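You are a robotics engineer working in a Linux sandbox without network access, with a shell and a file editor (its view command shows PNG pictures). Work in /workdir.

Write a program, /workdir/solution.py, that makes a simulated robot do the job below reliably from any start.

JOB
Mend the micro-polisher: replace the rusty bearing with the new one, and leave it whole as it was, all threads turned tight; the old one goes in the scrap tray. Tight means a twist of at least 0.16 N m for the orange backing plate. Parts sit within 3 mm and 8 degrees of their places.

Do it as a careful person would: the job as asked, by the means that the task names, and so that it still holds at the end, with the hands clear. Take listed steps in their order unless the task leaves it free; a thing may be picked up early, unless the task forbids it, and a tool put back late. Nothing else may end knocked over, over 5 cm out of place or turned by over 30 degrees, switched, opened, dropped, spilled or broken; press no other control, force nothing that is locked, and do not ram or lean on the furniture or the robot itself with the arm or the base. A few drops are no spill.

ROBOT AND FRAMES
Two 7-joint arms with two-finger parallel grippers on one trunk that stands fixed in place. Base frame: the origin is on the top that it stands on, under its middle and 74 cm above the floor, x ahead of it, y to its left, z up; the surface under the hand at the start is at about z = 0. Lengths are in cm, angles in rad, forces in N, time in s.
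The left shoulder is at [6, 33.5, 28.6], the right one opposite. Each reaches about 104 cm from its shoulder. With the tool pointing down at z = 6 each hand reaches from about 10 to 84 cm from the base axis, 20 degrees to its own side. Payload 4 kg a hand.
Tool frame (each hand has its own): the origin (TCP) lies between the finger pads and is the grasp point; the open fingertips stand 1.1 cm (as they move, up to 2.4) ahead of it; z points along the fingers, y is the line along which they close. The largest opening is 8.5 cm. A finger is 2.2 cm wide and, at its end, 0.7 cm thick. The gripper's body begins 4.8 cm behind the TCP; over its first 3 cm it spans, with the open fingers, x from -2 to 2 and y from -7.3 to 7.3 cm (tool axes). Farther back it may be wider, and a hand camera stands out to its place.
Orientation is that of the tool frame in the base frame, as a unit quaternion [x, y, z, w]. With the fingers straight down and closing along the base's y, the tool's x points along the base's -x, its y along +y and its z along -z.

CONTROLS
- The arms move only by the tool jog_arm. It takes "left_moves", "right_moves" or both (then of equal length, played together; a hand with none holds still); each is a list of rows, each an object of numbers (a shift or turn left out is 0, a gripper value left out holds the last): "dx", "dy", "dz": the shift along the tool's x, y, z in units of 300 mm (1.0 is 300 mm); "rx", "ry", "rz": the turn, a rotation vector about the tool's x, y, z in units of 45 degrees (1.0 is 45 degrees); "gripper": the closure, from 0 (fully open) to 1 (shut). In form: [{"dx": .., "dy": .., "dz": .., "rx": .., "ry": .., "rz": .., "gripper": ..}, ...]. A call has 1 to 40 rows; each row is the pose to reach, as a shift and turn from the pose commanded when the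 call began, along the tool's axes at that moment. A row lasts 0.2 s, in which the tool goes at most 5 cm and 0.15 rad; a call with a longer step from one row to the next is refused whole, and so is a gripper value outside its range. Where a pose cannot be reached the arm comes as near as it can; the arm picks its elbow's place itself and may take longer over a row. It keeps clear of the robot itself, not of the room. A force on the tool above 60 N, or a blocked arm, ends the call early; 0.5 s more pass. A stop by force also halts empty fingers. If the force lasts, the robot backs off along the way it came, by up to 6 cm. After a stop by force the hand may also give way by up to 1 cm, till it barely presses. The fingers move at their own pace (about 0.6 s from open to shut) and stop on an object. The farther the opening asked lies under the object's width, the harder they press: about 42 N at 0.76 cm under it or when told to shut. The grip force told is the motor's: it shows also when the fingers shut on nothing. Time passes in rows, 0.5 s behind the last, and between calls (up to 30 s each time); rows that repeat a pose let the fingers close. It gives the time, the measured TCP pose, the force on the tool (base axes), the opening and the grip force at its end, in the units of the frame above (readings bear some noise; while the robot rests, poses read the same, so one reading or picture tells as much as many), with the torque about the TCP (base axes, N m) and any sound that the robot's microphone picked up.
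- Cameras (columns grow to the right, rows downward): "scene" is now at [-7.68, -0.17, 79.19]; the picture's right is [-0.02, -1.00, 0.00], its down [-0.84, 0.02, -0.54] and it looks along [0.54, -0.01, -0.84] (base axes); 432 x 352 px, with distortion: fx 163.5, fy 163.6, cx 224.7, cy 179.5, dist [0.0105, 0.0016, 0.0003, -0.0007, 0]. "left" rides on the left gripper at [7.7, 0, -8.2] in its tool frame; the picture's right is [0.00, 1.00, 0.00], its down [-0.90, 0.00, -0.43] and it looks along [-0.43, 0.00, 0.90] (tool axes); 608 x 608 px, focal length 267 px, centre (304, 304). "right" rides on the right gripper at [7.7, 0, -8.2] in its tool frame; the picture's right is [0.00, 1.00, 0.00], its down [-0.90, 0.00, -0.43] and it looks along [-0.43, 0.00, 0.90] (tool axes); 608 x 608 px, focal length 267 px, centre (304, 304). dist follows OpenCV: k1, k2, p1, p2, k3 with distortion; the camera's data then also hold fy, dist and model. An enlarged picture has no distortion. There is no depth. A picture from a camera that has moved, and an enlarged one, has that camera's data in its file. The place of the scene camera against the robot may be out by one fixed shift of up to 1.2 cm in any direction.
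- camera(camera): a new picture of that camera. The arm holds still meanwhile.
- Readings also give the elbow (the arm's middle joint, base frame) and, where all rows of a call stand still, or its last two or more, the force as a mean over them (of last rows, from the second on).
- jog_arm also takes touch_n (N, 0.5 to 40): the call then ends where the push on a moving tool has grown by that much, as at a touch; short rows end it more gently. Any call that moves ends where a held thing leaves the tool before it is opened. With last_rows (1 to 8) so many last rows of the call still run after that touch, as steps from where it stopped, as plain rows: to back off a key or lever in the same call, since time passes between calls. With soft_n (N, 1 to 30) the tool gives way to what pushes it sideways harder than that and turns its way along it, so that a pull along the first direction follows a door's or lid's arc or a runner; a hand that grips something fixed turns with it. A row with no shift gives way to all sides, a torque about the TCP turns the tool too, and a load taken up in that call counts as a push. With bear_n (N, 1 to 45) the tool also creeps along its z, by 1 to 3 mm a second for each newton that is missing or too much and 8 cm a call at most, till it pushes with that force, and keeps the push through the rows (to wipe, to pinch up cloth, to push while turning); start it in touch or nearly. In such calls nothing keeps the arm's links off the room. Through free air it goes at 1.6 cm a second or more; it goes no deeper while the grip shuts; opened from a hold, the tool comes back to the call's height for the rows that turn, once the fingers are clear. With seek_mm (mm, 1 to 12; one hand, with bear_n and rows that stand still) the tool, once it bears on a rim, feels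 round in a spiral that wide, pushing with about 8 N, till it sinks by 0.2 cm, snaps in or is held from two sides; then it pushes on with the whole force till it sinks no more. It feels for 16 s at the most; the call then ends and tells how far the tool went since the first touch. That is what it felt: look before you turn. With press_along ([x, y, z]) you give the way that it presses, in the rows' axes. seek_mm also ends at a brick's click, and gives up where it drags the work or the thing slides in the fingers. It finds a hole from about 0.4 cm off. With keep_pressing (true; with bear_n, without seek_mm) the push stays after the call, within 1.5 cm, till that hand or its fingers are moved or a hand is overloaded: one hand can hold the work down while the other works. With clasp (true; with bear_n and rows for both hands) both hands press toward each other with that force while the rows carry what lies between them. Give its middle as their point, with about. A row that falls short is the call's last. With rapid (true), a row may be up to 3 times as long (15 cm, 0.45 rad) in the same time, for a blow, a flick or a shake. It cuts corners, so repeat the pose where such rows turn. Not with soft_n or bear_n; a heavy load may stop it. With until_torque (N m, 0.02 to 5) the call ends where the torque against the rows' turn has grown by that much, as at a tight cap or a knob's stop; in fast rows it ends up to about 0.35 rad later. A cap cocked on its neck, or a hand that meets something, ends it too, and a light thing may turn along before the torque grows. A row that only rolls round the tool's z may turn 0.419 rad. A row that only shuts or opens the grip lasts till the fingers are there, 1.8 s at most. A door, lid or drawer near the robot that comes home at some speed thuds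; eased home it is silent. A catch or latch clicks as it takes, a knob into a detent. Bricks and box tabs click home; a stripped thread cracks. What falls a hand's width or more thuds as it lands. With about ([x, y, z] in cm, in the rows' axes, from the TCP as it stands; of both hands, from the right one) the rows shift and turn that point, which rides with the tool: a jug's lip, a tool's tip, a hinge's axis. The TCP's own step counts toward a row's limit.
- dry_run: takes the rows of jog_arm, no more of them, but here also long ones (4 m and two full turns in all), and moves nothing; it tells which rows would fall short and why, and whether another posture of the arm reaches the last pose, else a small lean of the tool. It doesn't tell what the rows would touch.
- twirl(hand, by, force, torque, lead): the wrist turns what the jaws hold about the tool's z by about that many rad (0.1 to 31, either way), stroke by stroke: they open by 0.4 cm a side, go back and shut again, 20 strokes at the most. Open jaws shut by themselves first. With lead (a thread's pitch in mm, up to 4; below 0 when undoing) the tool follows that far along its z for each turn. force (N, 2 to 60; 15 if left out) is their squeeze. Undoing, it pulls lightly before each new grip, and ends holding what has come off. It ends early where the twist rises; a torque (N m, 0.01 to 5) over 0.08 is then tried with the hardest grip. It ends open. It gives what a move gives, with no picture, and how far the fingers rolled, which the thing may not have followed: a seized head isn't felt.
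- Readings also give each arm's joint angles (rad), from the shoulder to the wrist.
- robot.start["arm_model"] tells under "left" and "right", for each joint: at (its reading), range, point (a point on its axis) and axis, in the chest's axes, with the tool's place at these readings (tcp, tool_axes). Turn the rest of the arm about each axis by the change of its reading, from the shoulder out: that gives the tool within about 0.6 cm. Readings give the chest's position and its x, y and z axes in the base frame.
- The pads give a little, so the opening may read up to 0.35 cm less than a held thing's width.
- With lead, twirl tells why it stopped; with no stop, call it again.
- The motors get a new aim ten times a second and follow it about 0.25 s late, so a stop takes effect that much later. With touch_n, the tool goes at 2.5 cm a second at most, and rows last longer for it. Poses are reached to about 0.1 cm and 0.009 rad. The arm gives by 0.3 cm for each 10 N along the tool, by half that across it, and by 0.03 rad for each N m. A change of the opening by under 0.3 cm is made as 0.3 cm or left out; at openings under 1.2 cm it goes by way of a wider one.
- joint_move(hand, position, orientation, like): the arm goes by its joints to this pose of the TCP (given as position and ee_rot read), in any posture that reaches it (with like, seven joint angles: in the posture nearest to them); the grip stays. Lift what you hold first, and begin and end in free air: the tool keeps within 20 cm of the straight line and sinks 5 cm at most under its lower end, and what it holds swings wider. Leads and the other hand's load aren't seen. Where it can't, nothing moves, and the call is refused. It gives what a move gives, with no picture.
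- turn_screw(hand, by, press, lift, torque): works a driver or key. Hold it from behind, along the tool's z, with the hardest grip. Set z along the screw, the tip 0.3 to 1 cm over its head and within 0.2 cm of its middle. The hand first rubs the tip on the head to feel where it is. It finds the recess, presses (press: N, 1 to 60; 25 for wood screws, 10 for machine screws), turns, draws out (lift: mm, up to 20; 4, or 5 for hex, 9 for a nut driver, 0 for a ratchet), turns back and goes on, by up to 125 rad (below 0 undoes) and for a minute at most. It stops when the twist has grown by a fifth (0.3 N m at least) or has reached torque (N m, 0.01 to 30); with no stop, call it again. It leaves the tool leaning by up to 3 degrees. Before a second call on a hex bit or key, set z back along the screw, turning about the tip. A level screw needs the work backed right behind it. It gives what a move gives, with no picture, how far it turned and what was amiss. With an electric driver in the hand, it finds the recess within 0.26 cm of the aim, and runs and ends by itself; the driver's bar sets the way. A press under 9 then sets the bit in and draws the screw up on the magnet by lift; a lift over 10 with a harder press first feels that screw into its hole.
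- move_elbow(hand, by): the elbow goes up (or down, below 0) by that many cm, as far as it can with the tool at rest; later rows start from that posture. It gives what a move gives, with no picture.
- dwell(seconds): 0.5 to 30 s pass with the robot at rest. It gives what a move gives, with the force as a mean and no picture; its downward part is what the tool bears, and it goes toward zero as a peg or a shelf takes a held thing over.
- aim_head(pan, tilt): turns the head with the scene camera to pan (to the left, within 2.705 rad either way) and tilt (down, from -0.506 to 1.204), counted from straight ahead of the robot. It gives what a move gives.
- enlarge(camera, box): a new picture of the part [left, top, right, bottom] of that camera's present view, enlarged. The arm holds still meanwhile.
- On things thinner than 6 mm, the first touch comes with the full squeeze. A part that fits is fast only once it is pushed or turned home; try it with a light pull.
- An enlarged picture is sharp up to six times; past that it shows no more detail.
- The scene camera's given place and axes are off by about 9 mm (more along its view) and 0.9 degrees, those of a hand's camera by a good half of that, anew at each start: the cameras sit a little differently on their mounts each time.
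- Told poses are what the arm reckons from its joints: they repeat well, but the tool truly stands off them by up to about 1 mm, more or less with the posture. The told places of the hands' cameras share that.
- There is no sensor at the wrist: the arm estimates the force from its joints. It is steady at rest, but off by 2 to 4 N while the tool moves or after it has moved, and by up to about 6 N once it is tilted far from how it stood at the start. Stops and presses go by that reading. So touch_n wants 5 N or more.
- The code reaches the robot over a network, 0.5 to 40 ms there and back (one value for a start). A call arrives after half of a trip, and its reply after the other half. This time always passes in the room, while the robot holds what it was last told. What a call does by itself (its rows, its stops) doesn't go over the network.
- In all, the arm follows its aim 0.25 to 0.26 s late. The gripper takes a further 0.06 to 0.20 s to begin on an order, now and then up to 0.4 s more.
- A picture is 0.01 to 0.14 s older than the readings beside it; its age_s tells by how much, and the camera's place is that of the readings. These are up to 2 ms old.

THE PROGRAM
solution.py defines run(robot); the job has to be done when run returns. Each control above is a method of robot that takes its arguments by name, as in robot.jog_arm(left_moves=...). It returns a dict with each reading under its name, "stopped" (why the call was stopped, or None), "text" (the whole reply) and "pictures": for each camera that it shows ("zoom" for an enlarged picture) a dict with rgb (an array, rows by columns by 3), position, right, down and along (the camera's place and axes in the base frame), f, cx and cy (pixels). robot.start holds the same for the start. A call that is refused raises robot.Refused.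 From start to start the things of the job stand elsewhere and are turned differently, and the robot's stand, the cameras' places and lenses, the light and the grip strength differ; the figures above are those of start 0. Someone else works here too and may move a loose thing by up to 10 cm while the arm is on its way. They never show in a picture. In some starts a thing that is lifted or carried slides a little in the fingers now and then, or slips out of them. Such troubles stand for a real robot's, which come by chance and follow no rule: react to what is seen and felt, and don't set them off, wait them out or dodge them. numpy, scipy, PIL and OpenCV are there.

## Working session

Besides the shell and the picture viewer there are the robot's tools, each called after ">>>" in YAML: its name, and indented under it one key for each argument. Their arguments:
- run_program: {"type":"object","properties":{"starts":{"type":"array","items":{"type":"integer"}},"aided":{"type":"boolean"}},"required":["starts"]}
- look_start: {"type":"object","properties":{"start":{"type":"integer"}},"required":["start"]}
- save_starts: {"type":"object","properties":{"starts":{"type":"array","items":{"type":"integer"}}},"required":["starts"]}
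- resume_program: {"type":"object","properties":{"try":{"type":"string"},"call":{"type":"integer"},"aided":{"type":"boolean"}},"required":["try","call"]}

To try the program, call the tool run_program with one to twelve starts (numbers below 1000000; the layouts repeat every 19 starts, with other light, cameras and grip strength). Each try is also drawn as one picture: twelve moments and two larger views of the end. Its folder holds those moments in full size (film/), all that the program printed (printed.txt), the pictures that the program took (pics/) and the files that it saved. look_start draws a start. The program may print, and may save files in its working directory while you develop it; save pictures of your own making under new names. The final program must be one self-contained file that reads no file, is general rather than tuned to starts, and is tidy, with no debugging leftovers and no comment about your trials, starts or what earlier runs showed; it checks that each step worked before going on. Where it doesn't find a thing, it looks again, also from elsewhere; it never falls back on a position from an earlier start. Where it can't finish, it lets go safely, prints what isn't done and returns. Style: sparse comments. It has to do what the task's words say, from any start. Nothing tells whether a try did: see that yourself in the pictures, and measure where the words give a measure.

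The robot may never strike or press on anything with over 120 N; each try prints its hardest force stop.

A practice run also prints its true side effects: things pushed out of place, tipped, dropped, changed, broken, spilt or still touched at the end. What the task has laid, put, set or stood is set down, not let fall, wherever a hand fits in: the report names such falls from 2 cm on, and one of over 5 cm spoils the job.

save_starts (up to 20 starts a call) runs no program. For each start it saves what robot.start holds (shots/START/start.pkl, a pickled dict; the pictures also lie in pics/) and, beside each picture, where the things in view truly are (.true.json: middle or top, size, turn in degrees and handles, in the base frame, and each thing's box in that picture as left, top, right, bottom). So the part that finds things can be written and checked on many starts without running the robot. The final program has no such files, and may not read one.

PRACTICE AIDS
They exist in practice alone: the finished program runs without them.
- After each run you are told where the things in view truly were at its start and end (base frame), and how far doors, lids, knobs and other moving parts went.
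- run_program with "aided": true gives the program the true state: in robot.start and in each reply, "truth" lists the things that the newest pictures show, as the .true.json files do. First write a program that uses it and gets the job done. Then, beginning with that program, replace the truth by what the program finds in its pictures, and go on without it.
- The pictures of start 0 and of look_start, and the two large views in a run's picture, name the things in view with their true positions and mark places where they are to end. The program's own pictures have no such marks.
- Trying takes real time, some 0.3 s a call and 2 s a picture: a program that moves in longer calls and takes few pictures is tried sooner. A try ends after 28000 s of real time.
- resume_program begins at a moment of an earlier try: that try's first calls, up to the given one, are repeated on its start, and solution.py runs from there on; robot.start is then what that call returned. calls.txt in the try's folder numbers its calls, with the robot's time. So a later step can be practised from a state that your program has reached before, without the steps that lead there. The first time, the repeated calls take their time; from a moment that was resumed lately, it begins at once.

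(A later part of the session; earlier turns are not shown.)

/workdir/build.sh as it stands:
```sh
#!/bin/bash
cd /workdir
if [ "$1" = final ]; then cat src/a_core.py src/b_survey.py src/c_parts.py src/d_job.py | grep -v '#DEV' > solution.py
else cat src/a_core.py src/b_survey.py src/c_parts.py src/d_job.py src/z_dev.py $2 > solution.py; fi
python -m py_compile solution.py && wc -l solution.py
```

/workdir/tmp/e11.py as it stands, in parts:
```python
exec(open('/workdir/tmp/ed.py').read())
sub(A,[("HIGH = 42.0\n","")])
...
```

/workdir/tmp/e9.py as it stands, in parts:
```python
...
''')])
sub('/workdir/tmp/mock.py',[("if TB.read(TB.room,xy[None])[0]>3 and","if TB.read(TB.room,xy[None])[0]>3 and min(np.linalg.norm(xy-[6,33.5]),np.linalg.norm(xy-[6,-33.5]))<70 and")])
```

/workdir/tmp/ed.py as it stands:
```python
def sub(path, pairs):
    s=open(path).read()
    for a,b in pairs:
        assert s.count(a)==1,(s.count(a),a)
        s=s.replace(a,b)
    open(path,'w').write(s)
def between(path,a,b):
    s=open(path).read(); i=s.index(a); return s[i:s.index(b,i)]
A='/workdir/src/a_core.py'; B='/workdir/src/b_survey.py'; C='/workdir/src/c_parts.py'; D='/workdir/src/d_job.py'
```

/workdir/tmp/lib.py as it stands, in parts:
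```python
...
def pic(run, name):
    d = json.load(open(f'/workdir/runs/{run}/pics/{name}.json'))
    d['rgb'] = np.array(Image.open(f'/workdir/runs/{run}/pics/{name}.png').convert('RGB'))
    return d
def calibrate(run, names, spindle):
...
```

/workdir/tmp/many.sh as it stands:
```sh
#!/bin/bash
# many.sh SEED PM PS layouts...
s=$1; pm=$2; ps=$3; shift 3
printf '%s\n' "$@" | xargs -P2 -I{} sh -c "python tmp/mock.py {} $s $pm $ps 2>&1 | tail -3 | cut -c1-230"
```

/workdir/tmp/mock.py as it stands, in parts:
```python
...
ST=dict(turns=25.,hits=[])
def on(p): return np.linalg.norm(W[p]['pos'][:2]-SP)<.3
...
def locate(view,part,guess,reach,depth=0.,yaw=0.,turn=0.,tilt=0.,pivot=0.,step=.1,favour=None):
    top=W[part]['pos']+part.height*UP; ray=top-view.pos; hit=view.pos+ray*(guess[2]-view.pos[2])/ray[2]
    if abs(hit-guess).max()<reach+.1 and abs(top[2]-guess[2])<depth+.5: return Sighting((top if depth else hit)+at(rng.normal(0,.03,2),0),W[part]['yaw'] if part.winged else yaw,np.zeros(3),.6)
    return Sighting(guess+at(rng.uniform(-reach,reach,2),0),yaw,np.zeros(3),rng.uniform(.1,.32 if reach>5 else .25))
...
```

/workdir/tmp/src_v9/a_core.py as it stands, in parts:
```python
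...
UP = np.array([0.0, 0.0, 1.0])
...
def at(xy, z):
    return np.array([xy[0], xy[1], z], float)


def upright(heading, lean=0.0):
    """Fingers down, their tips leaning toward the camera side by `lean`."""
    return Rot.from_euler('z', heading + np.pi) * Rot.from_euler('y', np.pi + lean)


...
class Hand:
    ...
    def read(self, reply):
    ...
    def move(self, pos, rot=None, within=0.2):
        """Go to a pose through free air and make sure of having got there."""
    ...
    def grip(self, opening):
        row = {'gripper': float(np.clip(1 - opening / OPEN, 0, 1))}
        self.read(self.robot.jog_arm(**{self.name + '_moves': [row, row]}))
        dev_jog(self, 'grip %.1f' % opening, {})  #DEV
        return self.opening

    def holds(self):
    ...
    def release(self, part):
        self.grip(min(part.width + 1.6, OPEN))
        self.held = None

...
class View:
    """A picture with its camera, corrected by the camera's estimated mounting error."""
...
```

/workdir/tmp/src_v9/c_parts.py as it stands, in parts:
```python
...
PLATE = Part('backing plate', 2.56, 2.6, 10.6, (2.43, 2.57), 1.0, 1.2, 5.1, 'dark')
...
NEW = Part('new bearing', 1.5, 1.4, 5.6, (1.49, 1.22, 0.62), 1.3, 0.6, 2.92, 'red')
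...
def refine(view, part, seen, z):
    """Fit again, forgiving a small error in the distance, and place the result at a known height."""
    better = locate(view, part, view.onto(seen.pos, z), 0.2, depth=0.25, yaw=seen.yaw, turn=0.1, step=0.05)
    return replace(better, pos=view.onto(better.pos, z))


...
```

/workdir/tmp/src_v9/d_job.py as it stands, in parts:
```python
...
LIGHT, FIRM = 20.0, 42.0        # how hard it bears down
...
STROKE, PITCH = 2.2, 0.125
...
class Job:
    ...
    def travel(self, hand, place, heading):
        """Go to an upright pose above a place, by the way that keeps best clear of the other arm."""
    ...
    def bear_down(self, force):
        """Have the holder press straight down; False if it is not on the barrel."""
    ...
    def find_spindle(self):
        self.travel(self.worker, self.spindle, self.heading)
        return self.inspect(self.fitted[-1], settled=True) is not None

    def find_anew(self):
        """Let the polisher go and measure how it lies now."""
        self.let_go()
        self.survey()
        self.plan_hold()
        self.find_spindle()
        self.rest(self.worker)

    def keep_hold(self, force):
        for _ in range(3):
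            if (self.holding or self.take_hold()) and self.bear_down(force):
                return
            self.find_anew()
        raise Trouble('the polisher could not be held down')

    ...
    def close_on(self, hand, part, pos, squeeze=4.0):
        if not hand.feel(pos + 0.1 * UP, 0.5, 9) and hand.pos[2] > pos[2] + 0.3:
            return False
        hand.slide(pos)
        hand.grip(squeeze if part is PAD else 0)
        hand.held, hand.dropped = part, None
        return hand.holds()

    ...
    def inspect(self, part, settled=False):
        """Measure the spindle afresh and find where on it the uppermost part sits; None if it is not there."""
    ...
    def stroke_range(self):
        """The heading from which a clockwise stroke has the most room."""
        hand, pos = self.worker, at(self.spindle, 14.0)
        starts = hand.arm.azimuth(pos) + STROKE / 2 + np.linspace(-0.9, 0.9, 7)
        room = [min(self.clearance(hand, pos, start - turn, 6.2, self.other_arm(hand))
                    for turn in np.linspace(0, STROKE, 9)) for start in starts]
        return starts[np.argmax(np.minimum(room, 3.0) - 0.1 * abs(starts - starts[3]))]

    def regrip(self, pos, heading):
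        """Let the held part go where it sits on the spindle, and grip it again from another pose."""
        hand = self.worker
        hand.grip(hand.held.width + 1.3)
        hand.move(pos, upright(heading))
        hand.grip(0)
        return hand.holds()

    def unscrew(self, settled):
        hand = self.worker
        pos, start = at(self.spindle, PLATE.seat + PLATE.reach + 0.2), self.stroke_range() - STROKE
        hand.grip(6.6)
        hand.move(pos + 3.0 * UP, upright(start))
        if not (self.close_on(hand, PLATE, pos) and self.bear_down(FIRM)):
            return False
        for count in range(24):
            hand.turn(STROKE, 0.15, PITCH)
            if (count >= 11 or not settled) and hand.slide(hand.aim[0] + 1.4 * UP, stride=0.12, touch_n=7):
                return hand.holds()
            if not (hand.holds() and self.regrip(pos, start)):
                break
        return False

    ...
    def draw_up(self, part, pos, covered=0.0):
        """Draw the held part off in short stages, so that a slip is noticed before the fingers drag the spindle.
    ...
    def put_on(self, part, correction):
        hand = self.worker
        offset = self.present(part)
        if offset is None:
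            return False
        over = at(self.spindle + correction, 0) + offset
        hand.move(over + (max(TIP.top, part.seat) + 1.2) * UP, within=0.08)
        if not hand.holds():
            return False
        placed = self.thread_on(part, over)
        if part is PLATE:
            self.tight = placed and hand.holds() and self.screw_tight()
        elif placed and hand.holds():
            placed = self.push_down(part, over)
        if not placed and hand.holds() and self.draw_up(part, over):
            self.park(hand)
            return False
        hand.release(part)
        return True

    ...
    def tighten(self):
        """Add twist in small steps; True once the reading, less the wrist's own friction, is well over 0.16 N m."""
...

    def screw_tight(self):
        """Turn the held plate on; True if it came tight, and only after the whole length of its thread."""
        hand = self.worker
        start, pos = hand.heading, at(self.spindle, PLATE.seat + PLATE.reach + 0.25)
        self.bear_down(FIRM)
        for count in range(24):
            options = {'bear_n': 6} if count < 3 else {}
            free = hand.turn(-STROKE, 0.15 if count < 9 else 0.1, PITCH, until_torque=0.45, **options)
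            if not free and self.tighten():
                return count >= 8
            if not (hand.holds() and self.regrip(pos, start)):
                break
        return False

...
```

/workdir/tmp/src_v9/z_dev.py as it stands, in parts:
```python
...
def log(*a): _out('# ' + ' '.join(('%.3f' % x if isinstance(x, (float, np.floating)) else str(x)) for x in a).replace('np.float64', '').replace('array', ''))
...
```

```bash
cd /workdir && python - <<'E'
exec(open('tmp/ed.py').read())
sub(D,[
("""        self.travel(self.worker, self.spindle, self.heading)
        return self.inspect(self.fitted[-1], settled=True) is not None
""","""        \"\"\"Measure the spindle by its uppermost part, which may be one that was last known to be near it.\"\"\"
        self.travel(self.worker, self.spindle, self.heading)
        near = [part for part, place in self.lying.items() if np.linalg.norm(place - self.spindle) < 4.0]
        return any(self.inspect(part, settled=True) for part in [self.fitted[-1]] + near)
"""),
("""    def unscrew(self, settled):
        hand = self.worker
        pos, start = at(self.spindle, PLATE.seat + PLATE.reach + 0.2), self.stroke_range() - STROKE
        hand.grip(6.6)
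        hand.move(pos + 3.0 * UP, upright(start))
        if not (self.close_on(hand, PLATE, pos) and self.bear_down(FIRM)):
            return False
""","""    def grip_plate(self, pos, heading):
        hand = self.worker
        hand.grip(6.6)
        hand.move(pos + 3.0 * UP, upright(heading))
        return self.close_on(hand, PLATE, pos)

    def unscrew(self, settled):
        hand = self.worker
        pos, start = at(self.spindle, PLATE.seat + PLATE.reach + 0.2), self.stroke_range() - STROKE
        if not (self.grip_plate(pos, start) and self.bear_down(FIRM)):
            return False
"""),
("""        hand = self.worker
        if not self.bear_down(FIRM):
            return False
        for _ in range(14):
""","""        hand = self.worker
        for _ in range(14):
"""),
("""    def screw_tight(self):
""","""    def hold_afresh(self):
        \"\"\"Leave the plate on its thread while the holder takes a new hold.\"\"\"
        self.worker.release(PLATE)
        self.fitted.append(PLATE)
        self.find_anew()
        self.keep_hold(FIRM)
        self.fitted.remove(PLATE)

    def screw_tight(self):
"""),
("""            if not free and self.tighten():
                return count >= 8
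""","""            if not free and not self.bear_down(FIRM):
                self.hold_afresh()
                start, pos = self.stroke_range(), at(self.spindle, pos[2])
                if not self.grip_plate(pos, start):
                    break
            if not free and self.tighten():
                return count >= 8
"""),
("""        if not placed and hand.holds() and self.draw_up(part, over):""","""        if not placed and hand.holds() and self.draw_up(part, over):"""),
])
E
./build.sh dev
python - <<'E'
s=open('/workdir/tmp/mock.py').read()
s=s.replace("run(R)\nok=","""_bd=Job.bear_down; FL=dict(n=0,bad=False)
def bd(self,f):
    if ST['turns']>=24.99 and on(PLATE) and on(NEW) and FL['n']==0: FL['n']=1; FL['bad']=True; log('MOCK holder off')
    return False if FL['bad'] else _bd(self,f)
Job.bear_down=bd
_lg=Job.let_go
def lg(self): FL['bad']=False; _lg(self)
Job.let_go=lg
run(R)\nok=""")
open('/workdir/tmp/mock2.py','w').write(s)
E
(timeout 200 python tmp/mock2.py 18 40 2>&1 | tail -5 | cut -c1-250) &
timeout 200 python - <<'E'
exec(open('/workdir/tmp/lib.py').read())
run='038_start75'
x,f=calibrate(run,['051_zoom','054_zoom','058_zoom','061_zoom','065_zoom'],np.array([27.0,11.6]))
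print(x)
for n in ('721_zoom','724_zoom','741_zoom','744_zoom','773_zoom','776_zoom'):
    v=View(pic(run,n),x[:6])
    d=pic(run,n)
    for sp in ([25.9,11.5],[26.6,11.2]):
        print(n,sp,refine(v,PLATE,locate(v,PLATE,at(sp,PLATE.top),0.5,step=0.05),PLATE.top), '| wide', refine(v,PLATE,locate(v,PLATE,at(sp,PLATE.top),3.0,step=0.05),PLATE.top) if sp[0]>26 and n<'73' else '')
E
wait; grep -n -A28 "MOCK holder off" tmp/mock_18_40.log | cut -c1-150 | head -60
```

```text
1519 solution.py
[ 0.14 -0.26  0.64  0.   -0.    0.   26.97 11.57]
721_zoom [25.9, 11.5] [25.75 11.71 13.2 ] yaw 0.0 tilt 0.0 sc 0.49 | wide 
721_zoom [26.6, 11.2] [26.39 11.78 13.2 ] yaw 0.0 tilt 0.0 sc 0.21 | wide [25.74 11.7  13.2 ] yaw 0.0 tilt 0.0 sc 0.49
724_zoom [25.9, 11.5] [25.72 11.69 13.2 ] yaw 0.0 tilt 0.0 sc 0.59 | wide 
724_zoom [26.6, 11.2] [26.14 11.72 13.2 ] yaw 0.0 tilt 0.0 sc 0.20 | wide [25.72 11.69 13.2 ] yaw 0.0 tilt 0.0 sc 0.59
741_zoom [25.9, 11.5] [25.73 11.71 13.2 ] yaw 0.0 tilt 0.0 sc 0.48 | wide 
741_zoom [26.6, 11.2] [26.28 11.79 13.2 ] yaw 0.0 tilt 0.0 sc 0.17 | wide 
744_zoom [25.9, 11.5] [25.72 11.72 13.2 ] yaw 0.0 tilt 0.0 sc 0.60 | wide 
744_zoom [26.6, 11.2] [25.94 11.74 13.2 ] yaw 0.0 tilt 0.0 sc 0.20 | wide 
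773_zoom [25.9, 11.5] [25.73 11.67 13.2 ] yaw 0.0 tilt 0.0 sc 0.49 | wide 
773_zoom [26.6, 11.2] [26.28 11.75 13.2 ] yaw 0.0 tilt 0.0 sc 0.17 | wide 
776_zoom [25.9, 11.5] [25.74 11.7  13.2 ] yaw 0.0 tilt 0.0 sc 0.58 | wide 
776_zoom [26.6, 11.2] [26.1  11.76 13.2 ] yaw 0.0 tilt 0.0 sc 0.20 | wide 
18 40 OK t 857 calls 553 moves 0 slips 0 []
556:# MOCK holder off
557- 469 r 729 grip 6.7 -> [26.31 11.91 14.11] h1.35 j7 0.22 el [ 16 -11  63] F[0. 0. 0.] T0.00 op 6.70/0  | z6.94 F40
558- 470 r 731 n6 -> [26.31 11.91 38.  ] h1.35 j7 0.22 el [ 14 -17  67] F[0. 0. 0.] T0.00 op 6.70/0  | z6.94 F40
559- 471 r 731 grip 8.5 -> [26.31 11.91 38.  ] h1.35 j7 0.22 el [ 14 -17  67] F[0. 0. 0.] T0.00 op 8.50/0  | z6.94 F40
560- 472 r 734 swing -> [ 48. -35.  58.] h-0.00 j7 0.13 el [ -6 -32  69] F[0. 0. 0.] T0.00 op 8.50/0  | z6.94 F40
561- 473 l 737 n10 -> [24.72 21.28  9.41] h2.14 j7 1.41 el [26 36 66] F[0. 0. 0.] T0.00 op 2.40/0 
562- 474 l 739 n8 -> [24.72 21.28 38.  ] h2.14 j7 1.96 el [ 3 33 71] F[0. 0. 0.] T0.00 op 2.40/0 
563- 475 l 740 grip 8.5 -> [24.72 21.28 38.  ] h2.14 j7 1.96 el [ 3 33 71] F[0. 0. 0.] T0.00 op 8.50/0 
564- 476 l 743 swing -> [48. 35. 58.] h-0.00 j7 -0.13 el [-6 32 69] F[0. 0. 0.] T0.00 op 8.50/0 
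565- 477 l 746 swing -> [42. 18. 42.] h-0.30 j7 0.13 el [ 4 35 71] F[0. 0. 0.] T0.00 op 8.50/0 
566- 478 r 749 swing -> [ 42. -18.  42.] h0.30 j7 -0.13 el [  4 -35  71] F[0. 0. 0.] T0.00 op 8.50/0 
567- 481 l 752 swing -> [28. 16. 42.] h-0.30 j7 0.58 el [-2 44 69] F[0. 0. 0.] T0.00 op 8.50/0 
568- 482 r 755 swing -> [ 28. -16.  42.] h0.30 j7 -0.58 el [ -2 -43  69] F[0. 0. 0.] T0.00 op 8.50/0 
569-# survey (([26.6 , 12.09]), (-1.1481853071795864), np.float32(0.6996058)) (([ 32.35, -24.  ]), 0.0, np.float32(0.92755634)) (([ 18.25, -15.85]), 0
570- 485 l 756 grip 8.5 -> [28. 16. 42.] h-0.30 j7 0.58 el [-2 44 69] F[0. 0. 0.] T0.00 op 8.50/0 
571- 486 l 759 swing -> [48. 35. 58.] h-0.00 j7 -0.13 el [-6 32 69] F[0. 0. 0.] T0.00 op 8.50/0 
572- 487 r 760 grip 8.5 -> [ 28. -16.  42.] h0.30 j7 -0.58 el [ -2 -43  69] F[0. 0. 0.] T0.00 op 8.50/0 
573- 488 r 763 swing -> [ 48. -35.  58.] h-0.00 j7 0.13 el [ -6 -32  69] F[0. 0. 0.] T0.00 op 8.50/0 
574-# plan left holds (0.3, -0.5) flaw 1.01 room 10.8 heading 0.422
575- 489 r 766 swing -> [26.6  12.09 38.  ] h0.42 j7 -0.71 el [ 14 -17  67] F[0. 0. 0.] T0.00 op 8.50/0 
576- 490 r 767 n5 -> [26.6  12.09 20.  ] h0.42 j7 -0.71 el [ 15 -14  65] F[0. 0. 0.] T0.00 op 8.50/0 
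577- 491 r 768 n1 -> [26.6  12.09 16.7 ] h0.42 j7 -0.70 el [ 16 -12  64] F[0. 0. 0.] T0.00 op 8.50/0 
578-# mark backing plate [26.38 11.85 13.2 ] yaw 0.0 tilt 0.0 sc 0.60
579-# inspect backing plate [26.37 11.87 13.19] yaw -65.8 tilt 0.0 sc 0.60
580- 493 r 770 n6 -> [26.6  12.09 38.  ] h0.42 j7 -0.71 el [ 14 -17  67] F[0. 0. 0.] T0.00 op 8.50/0 
581- 494 r 771 grip 8.5 -> [26.6  12.09 38.  ] h0.42 j7 -0.71 el [ 14 -17  67] F[0. 0. 0.] T0.00 op 8.50/0 
582- 495 r 774 swing -> [ 48. -35.  58.] h-0.00 j7 0.13 el [ -6 -32  69] F[0. 0. 0.] T0.00 op 8.50/0 
583- 496 l 774 grip 2.4 -> [48. 35. 58.] h-0.00 j7 -0.13 el [-6 32 69] F[0. 0. 0.] T0.00 op 2.40/0 
584- 497 l 777 swing -> [24.75 21.25 38.  ] h2.14 j7 1.96 el [ 3 33 71] F[0. 0. 0.] T0.00 op 2.40/0 
```

```bash
cd /workdir && (timeout 100 python tmp/mock.py 9 41 .15 .08 2>&1 | tail -2 | cut -c1-200); ./build.sh final && grep -n "log(\|DEV" solution.py; awk 'length>120' solution.py | wc -l; python -c "
import ast;ast.parse(open('solution.py').read());exec(open('solution.py').read());print('ok')"; cp solution.py tmp/final_v10.py; rm -rf tmp/src_v10; cp -r src tmp/src_v10; diff tmp/final_v9.py tmp/final_v10.py
```

```text
                            ~~~~~~~~~~~~~~~~~~~~~~~~~~~~~~~~~~~~~~~~~~~~~~~^^^
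IndexError: list index out of range
1446 solution.py
0
ok
859a860
>         """Measure the spindle by its uppermost part, which may be one that was last known to be near it."""
861c862,863
<         return self.inspect(self.fitted[-1], settled=True) is not None
---
>         near = [part for part, place in self.lying.items() if np.linalg.norm(place - self.spindle) < 4.0]
>         return any(self.inspect(part, settled=True) for part in [self.fitted[-1]] + near)
1172a1175,1180
>     def grip_plate(self, pos, heading):
>         hand = self.worker
>         hand.grip(6.6)
>         hand.move(pos + 3.0 * UP, upright(heading))
>         return self.close_on(hand, PLATE, pos)
> 
1176,1178c1184
<         hand.grip(6.6)
<         hand.move(pos + 3.0 * UP, upright(start))
<         if not (self.close_on(hand, PLATE, pos) and self.bear_down(FIRM)):
---
>         if not (self.grip_plate(pos, start) and self.bear_down(FIRM)):
1341,1342d1346
<         if not self.bear_down(FIRM):
<             return False
1348a1353,1360
>     def hold_afresh(self):
>         """Leave the plate on its thread while the holder takes a new hold."""
>         self.worker.release(PLATE)
>         self.fitted.append(PLATE)
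>         self.find_anew()
>         self.keep_hold(FIRM)
>         self.fitted.remove(PLATE)
> 
1356a1369,1373
>             if not free and not self.bear_down(FIRM):
>                 self.hold_afresh()
>                 start, pos = self.stroke_range(), at(self.spindle, pos[2])
>                 if not self.grip_plate(pos, start):
>                     break
```

```bash
cd /workdir && ls runs/01[56]_start*/survey.pkl | tr '\n' ' '; ./build.sh dev; timeout 150 bash tmp/many.sh 41 .15 .08 2 15; ./build.sh final && cmp solution.py tmp/final_v10.py && echo final-in-place
```

```text
runs/015_start0/survey.pkl runs/015_start1/survey.pkl runs/015_start10/survey.pkl runs/015_start11/survey.pkl runs/015_start13/survey.pkl runs/015_start14/survey.pkl runs/015_start15/survey.pkl runs/015_start2/survey.pkl runs/015_start3/survey.pkl runs/015_start4/survey.pkl runs/015_start7/survey.pkl runs/015_start8/survey.pkl runs/016_start12/survey.pkl runs/016_start16/survey.pkl runs/016_start17/survey.pkl runs/016_start18/survey.pkl 1519 solution.py
Stopped: the bearing cover could not be brought to its place. Not done: fit the bearing cover; fit the dust seal; fit the counterweight; fit the spacer; fit the backing plate; fit the foam pad; leave the rusty bearing in the scrap
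2 41 FAIL t 580 calls 403 moves 0 slips 1 []
15 41 OK t 801 calls 545 moves 0 slips 2 []
1446 solution.py
final-in-place
```

```bash
cd /workdir && grep -n -A200 "MOCK slip" tmp/mock_2_41.log | grep "#" | cut -c1-170 | head -40; grep -n -B3 "MOCK slip" tmp/mock_2_41.log | cut -c1-150
```

```text
355:# MOCK slip bearing cover
359-# take bearing cover [37.84  1.29]
364-# mark spindle [38.49  0.73 11.6 ] yaw 0.0 tilt 0.0 sc 0.60
365-# inspect bearing cover [38.34  0.51  9.92] yaw -128.1 tilt 0.0 sc 0.24
366-# askew bearing cover [39.05  0.29 11.9 ] yaw -128.1 tilt 0.0 sc 0.24 [39.05  0.29 11.2 ]
367-# askew bearing cover [38.6   0.52 11.9 ] yaw -128.1 tilt 0.0 sc 0.25 [38.6   0.52 11.2 ]
368-# askew bearing cover [38.19  0.37 11.9 ] yaw -128.1 tilt 0.0 sc 0.19 [38.19  0.37 11.2 ]
369-# askew bearing cover [37.94  1.07 11.9 ] yaw -128.1 tilt 0.0 sc 0.13 [37.94  1.07 11.2 ]
370-# askew bearing cover [38.66  0.79 11.9 ] yaw -128.1 tilt 0.0 sc 0.19 [38.66  0.79 11.2 ]
371-# askew bearing cover [38.58  1.19 11.9 ] yaw -128.1 tilt 0.0 sc 0.25 [38.58  1.19 11.2 ]
373-# mark spindle [38.45  0.84 11.6 ] yaw 0.0 tilt 0.0 sc 0.60
374-# inspect bearing cover [39.    1.39 11.47] yaw -128.1 tilt 0.0 sc 0.24
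375-# askew bearing cover [37.67  0.32 11.9 ] yaw -128.1 tilt 0.0 sc 0.17 [37.67  0.32 11.2 ]
376-# askew bearing cover [38.18  0.31 11.9 ] yaw -128.1 tilt 0.0 sc 0.14 [38.18  0.31 11.2 ]
377-# askew bearing cover [37.94  1.39 11.9 ] yaw -128.1 tilt 0.0 sc 0.12 [37.94  1.39 11.2 ]
378-# askew bearing cover [38.14  1.45 11.9 ] yaw -128.1 tilt 0.0 sc 0.16 [38.14  1.45 11.2 ]
379-# askew bearing cover [38.15  0.7  11.9 ] yaw -128.1 tilt 0.0 sc 0.20 [38.15  0.7  11.2 ]
380-# askew bearing cover [38.72  1.4  11.9 ] yaw -128.1 tilt 0.0 sc 0.19 [38.72  1.4  11.2 ]
384-# search bearing cover [39.37  4.01  1.4 ] yaw 0.0 tilt 0.0 sc 0.60
385-# search bearing cover [39.45  4.04  1.4 ] yaw 0.0 tilt 0.0 sc 0.60
387-# search bearing cover [39.41  4.05  1.4 ] yaw 0.0 tilt 0.0 sc 0.60
388-# search bearing cover [39.41  4.01  1.4 ] yaw 0.0 tilt 0.0 sc 0.60
389-# route 4.000 [4.   2.79 3.4  3.1 ]
391-# search bearing cover [39.42  4.04  1.4 ] yaw 0.0 tilt 0.0 sc 0.60
392-# search bearing cover [39.47  4.03  1.4 ] yaw 0.0 tilt 0.0 sc 0.60
393-# route 4.000 [4.  3.7 3.4 3.1]
395-# search bearing cover [39.42  4.04  1.4 ] yaw 0.0 tilt 0.0 sc 0.60
396-# search bearing cover [39.38  4.07  1.4 ] yaw 0.0 tilt 0.0 sc 0.60
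397-# route 0.812 [ 0.79  0.2   0.21 -0.09]
400-# search bearing cover [39.47  4.02  1.4 ] yaw 0.0 tilt 0.0 sc 0.60
401-# search bearing cover [39.4   4.03  1.4 ] yaw 0.0 tilt 0.0 sc 0.60
402-# route 4.000 [-1.18  0.2   0.31  0.46]
405-# search bearing cover [39.43  4.01  1.4 ] yaw 0.0 tilt 0.0 sc 0.60
406-# search bearing cover [39.37  4.02  1.4 ] yaw 0.0 tilt 0.0 sc 0.60
407-# route 4.000 [4.   3.59 3.4  3.1 ]
409-# search bearing cover [21.6   6.17  1.4 ] yaw 0.0 tilt 0.0 sc 0.27
410-# search bearing cover [23.07 -3.24  1.4 ] yaw 0.0 tilt 0.0 sc 0.31
411-# route 4.000 [4.  3.7 3.4 3.1]
414-# sight bearing cover [22.53 -1.68  1.4 ] yaw 0.0 tilt 0.0 sc 0.20
416-# route 2.800 [2.8 2.5 2.2 1.9]
352-# mark spindle [38.5   0.83 11.6 ] yaw 0.0 tilt 0.0 sc 0.60
353-# held bearing cover [37.4   1.69 18.88] yaw -128.1 tilt 0.0 sc 0.60
354-# shift [ 0.11 -0.03  0.  ]
355:# MOCK slip bearing cover
```

>>> run_program:
  starts: [94,62,66,67]

```text
start 94: the program ran to its end; ended at 1090 s after 637 calls; force stops 0; side effects: none; picture: runs/039_start94/film.png
truly, at the start (base frame, cm): micro-polisher middle [23.0, 20.6, 5.8], turned -66.0 degrees; new bearing middle [18.2, -15.9, 1.1], turned -102.0 degrees; bearing cover middle [27.0, 11.6, 6.8], turned -66.0 degrees; blue dust seal middle [27.0, 11.6, 8.0], turned -66.0 degrees; brass counterweight middle [27.2, 11.1, 9.0], turned -66.0 degrees; orange backing plate middle [27.0, 11.6, 11.9], turned -66.0 degrees; yellow foam pad middle [27.0, 11.6, 14.2], turned -66.0 degrees; scrap tray top [32.6, -24.3, 0.4], turned -90.0 degrees; polisher leaflet middle [55.7, 7.4, 13.3], turned -89.0 degrees; scrap tray middle [32.6, -24.3, 1.2], turned -90.0 degrees; teal parts tray middle [18.2,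 -15.9, 0.6], turned -102.0 degrees
truly, at the end (base frame, cm): micro-polisher middle [22.7, 20.4, 5.8], turned -66.0 degrees; bearing cover middle [26.6, 11.4, 6.8], turned -75.0 degrees; blue dust seal middle [26.6, 11.4, 8.0], turned -74.0 degrees; brass counterweight middle [26.8, 11.0, 9.0], turned -66.0 degrees; orange backing plate middle [26.6, 11.4, 11.9], turned 1.0 degrees; yellow foam pad middle [26.6, 11.4, 14.2], turned 20.0 degrees; rusty bearing middle [32.7, -24.6, 1.1], turned -59.0 degrees; scrap tray top [32.6, -24.3, 0.4], turned -90.0 degrees
truly, parts that move: garage door section turns from 0 (shut) to 95 (open) degrees: -0 at the start, -0 to -0 on the way, -0 at the end

start 62: the program ran to its end; ended at 1073 s after 629 calls; force stops 0; side effects: none; picture: runs/039_start62/film.png
truly, at the start (base frame, cm): micro-polisher middle [39.1, -6.0, 5.8], turned -9.0 degrees; new bearing middle [62.4, -6.6, 1.1], turned 15.0 degrees; bearing cover middle [48.8, -7.4, 6.8], turned -9.0 degrees; blue dust seal middle [48.8, -7.4, 8.0], turned -9.0 degrees; brass counterweight middle [49.3, -7.5, 9.0], turned -9.0 degrees; white spacer middle [48.8, -7.4, 10.0], turned -9.0 degrees; orange backing plate middle [48.8, -7.4, 11.9], turned -9.0 degrees; yellow foam pad middle [48.8, -7.4, 14.2], turned -9.0 degrees; scrap tray top [67.8, 9.0, 0.4], turned -23.0 degrees; polisher leaflet middle [45.1, 29.6, 13.3], turned 4.0 degrees; teal parts tray middle [62.4, -6.6, 0.6], turned 15.0 degrees; scrap tray middle [67.8, 9.0, 1.2], turned -23.0 degrees; garage door section middle [51.1, 57.6, 42.7], turned to -0.0 degrees (shut 0.0, open 95.0)
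truly, at the end (base frame, cm): micro-polisher middle [39.3, -6.3, 5.8], turned -9.0 degrees; bearing cover middle [48.9, -7.9, 6.8], turned -11.0 degrees; blue dust seal middle [49.0, -7.9, 8.0], turned -1.0 degrees; brass counterweight middle [49.4, -7.9, 9.0], turned -9.0 degrees; white spacer middle [48.9, -7.9, 10.0], turned -1.0 degrees; orange backing plate middle [48.9, -7.9, 11.9], turned 165.0 degrees; yellow foam pad middle [48.9, -7.9, 14.2], turned 1.0 degrees; rusty bearing middle [68.0, 9.1, 1.1], turned -9.0 degrees; scrap tray top [67.8, 9.0, 0.4], turned -23.0 degrees; garage door section middle [51.1, 57.6, 42.7], turned to -0.0 degrees (shut 0.0, open 95.0)
truly, parts that move: garage door section turns from 0 (shut) to 95 (open) degrees: -0 at the start, -0 to -0 on the way, -0 at the end

start 66: the program ran to its end; ended at 995 s after 587 calls; force stops 0; side effects: none; picture: runs/039_start66/film.png
truly, at the start (base frame, cm): micro-polisher middle [26.0, -0.4, 5.8], turned -42.0 degrees; new bearing middle [63.9, -7.6, 1.1], turned 1.0 degrees; bearing cover middle [33.3, -6.9, 6.8], turned -42.0 degrees; blue dust seal middle [33.3, -6.9, 8.0], turned -42.0 degrees; brass counterweight middle [33.7, -7.2, 9.0], turned -42.0 degrees; white spacer middle [33.3, -6.9, 10.0], turned -42.0 degrees; orange backing plate middle [33.3, -6.9, 11.9], turned -42.0 degrees; yellow foam pad middle [33.3, -6.9, 14.2], turned -42.0 degrees; scrap tray top [66.8, 8.0, 0.4], turned 12.0 degrees; polisher leaflet middle [48.6, 29.9, 13.3], turned 0.0 degrees; teal parts tray middle [63.9, -7.6, 0.6], turned 1.0 degrees; garage door section middle [51.1, 57.6, 42.7], turned to -0.0 degrees (shut 0.0, open 95.0); scrap tray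 middle [66.8, 8.0, 1.2], turned 12.0 degrees
truly, at the end (base frame, cm): micro-polisher middle [26.2, -1.0, 5.8], turned -42.0 degrees; bearing cover middle [33.5, -7.6, 6.8], turned -37.0 degrees; brass counterweight middle [33.8, -7.9, 9.0], turned -42.0 degrees; orange backing plate middle [33.5, -7.5, 11.9], turned 33.0 degrees; yellow foam pad middle [33.5, -7.5, 14.2], turned -37.0 degrees; rusty bearing middle [66.9, 8.6, 1.1], turned -42.0 degrees; scrap tray top [66.8, 8.0, 0.4], turned 12.0 degrees; garage door section middle [51.1, 57.6, 42.7], turned to -0.0 degrees (shut 0.0, open 95.0)
truly, parts that move: garage door section turns from 0 (shut) to 95 (open) degrees: -0 at the start, -0 to -0 on the way, -0 at the end

start 67: the program ran to its end; ended at 1016 s after 578 calls; force stops 0; side effects: none; picture: runs/039_start67/film.png
truly, at the start (base frame, cm): micro-polisher middle [29.0, 17.6, 5.8], turned -111.0 degrees; new bearing middle [14.0, -16.3, 1.1], turned -81.0 degrees; bearing cover middle [25.5, 8.4, 6.8], turned -111.0 degrees; blue dust seal middle [25.5, 8.4, 8.0], turned -111.0 degrees; brass counterweight middle [25.3, 8.0, 9.0], turned -111.0 degrees; orange backing plate middle [25.5, 8.4, 11.9], turned -111.0 degrees; yellow foam pad middle [25.5, 8.4, 14.2], turned -111.0 degrees; scrap tray top [28.7, -19.0, 0.4], turned -91.0 degrees; polisher leaflet middle [49.1, 12.6, 13.3], turned -89.0 degrees; garage door section middle [77.6, -1.1, 42.7], turned to -0.0 degrees (shut 0.0, open 95.0); scrap tray middle [28.7, -19.0, 1.2], turned -91.0 degrees
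truly, at the end (base frame, cm): micro-polisher middle [29.1, 17.5, 5.8], turned -111.0 degrees; new bearing middle [25.6, 8.4, 6.3], turned -36.0 degrees; bearing cover middle [25.6, 8.4, 6.8], turned -110.0 degrees; blue dust seal middle [25.6, 8.4, 8.0], turned -96.0 degrees; brass counterweight middle [25.4, 7.9, 9.0], turned -111.0 degrees; orange backing plate middle [25.6, 8.3, 11.9], turned -26.0 degrees; yellow foam pad middle [25.6, 8.3, 14.2], turned -119.0 degrees; rusty bearing middle [28.5, -19.1, 1.1], turned -105.0 degrees; scrap tray top [28.7, -19.0, 0.4], turned -91.0 degrees
truly, parts that move: garage door section turns from 0 (shut) to 95 (open) degrees: -0 at the start, -0 to -0 on the way, 0 at the end; garage door section turns from 0 (shut) to 95 (open) degrees: 0 at the start, 0 to 0 on the way, 0 at the end; garage door section turns from 0 (shut) to 95 (open) degrees: -0 at the start, -0 to -0 on the way, -0 at the end
```

```bash
cd /workdir; cmp solution.py tmp/final_v10.py && cmp solution.py runs/039_start94/solution.py && echo same; cat runs/039_start*/printed.txt; python - <<'E'
from PIL import Image, ImageDraw
import glob
S=112
starts=['038_start71','038_start78','038_start82','039_start94','039_start62','039_start66','039_start67']
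W=Image.new('RGB',(16*S,2*len(starts)*S))
for r,s in enumerate(starts):
    fs=sorted(glob.glob(f'runs/{s}/pics/*zoom*.png'))[-32:]
    for i,f in enumerate(fs):
        im=Image.open(f).convert('RGB').resize((S,S),Image.LANCZOS)
        ImageDraw.Draw(im).text((2,2),s[-2:]+':'+f.split('/')[-1][:3],fill=(255,0,0))
        W.paste(im,((i%16)*S,(2*r+i//16)*S))
W.save('tmp/v.png')
E
```

```text
same
```

View /workdir/tmp/v.png

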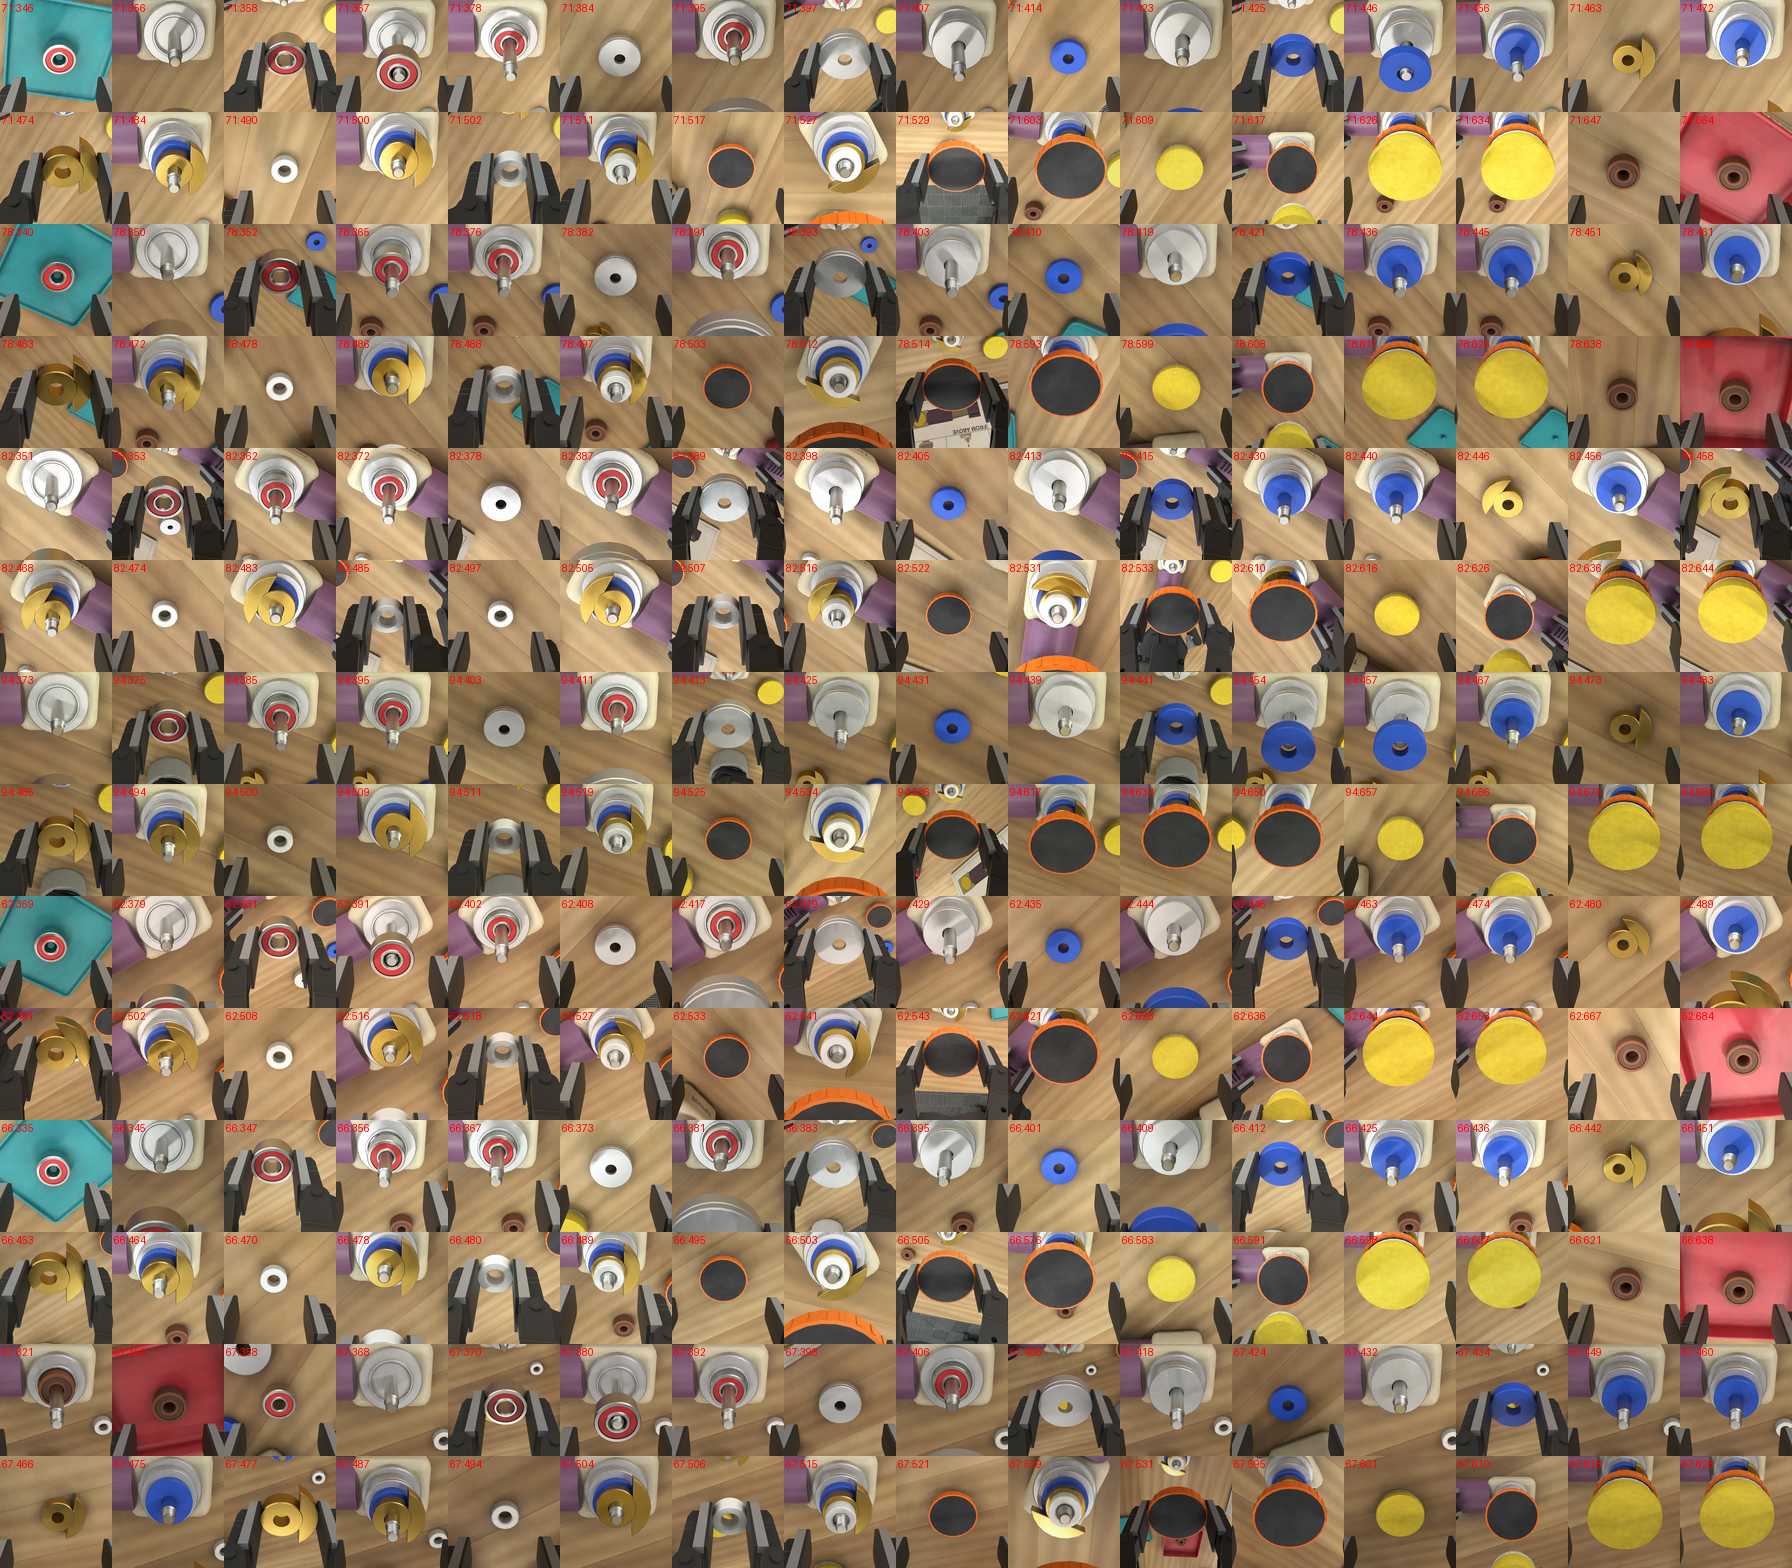

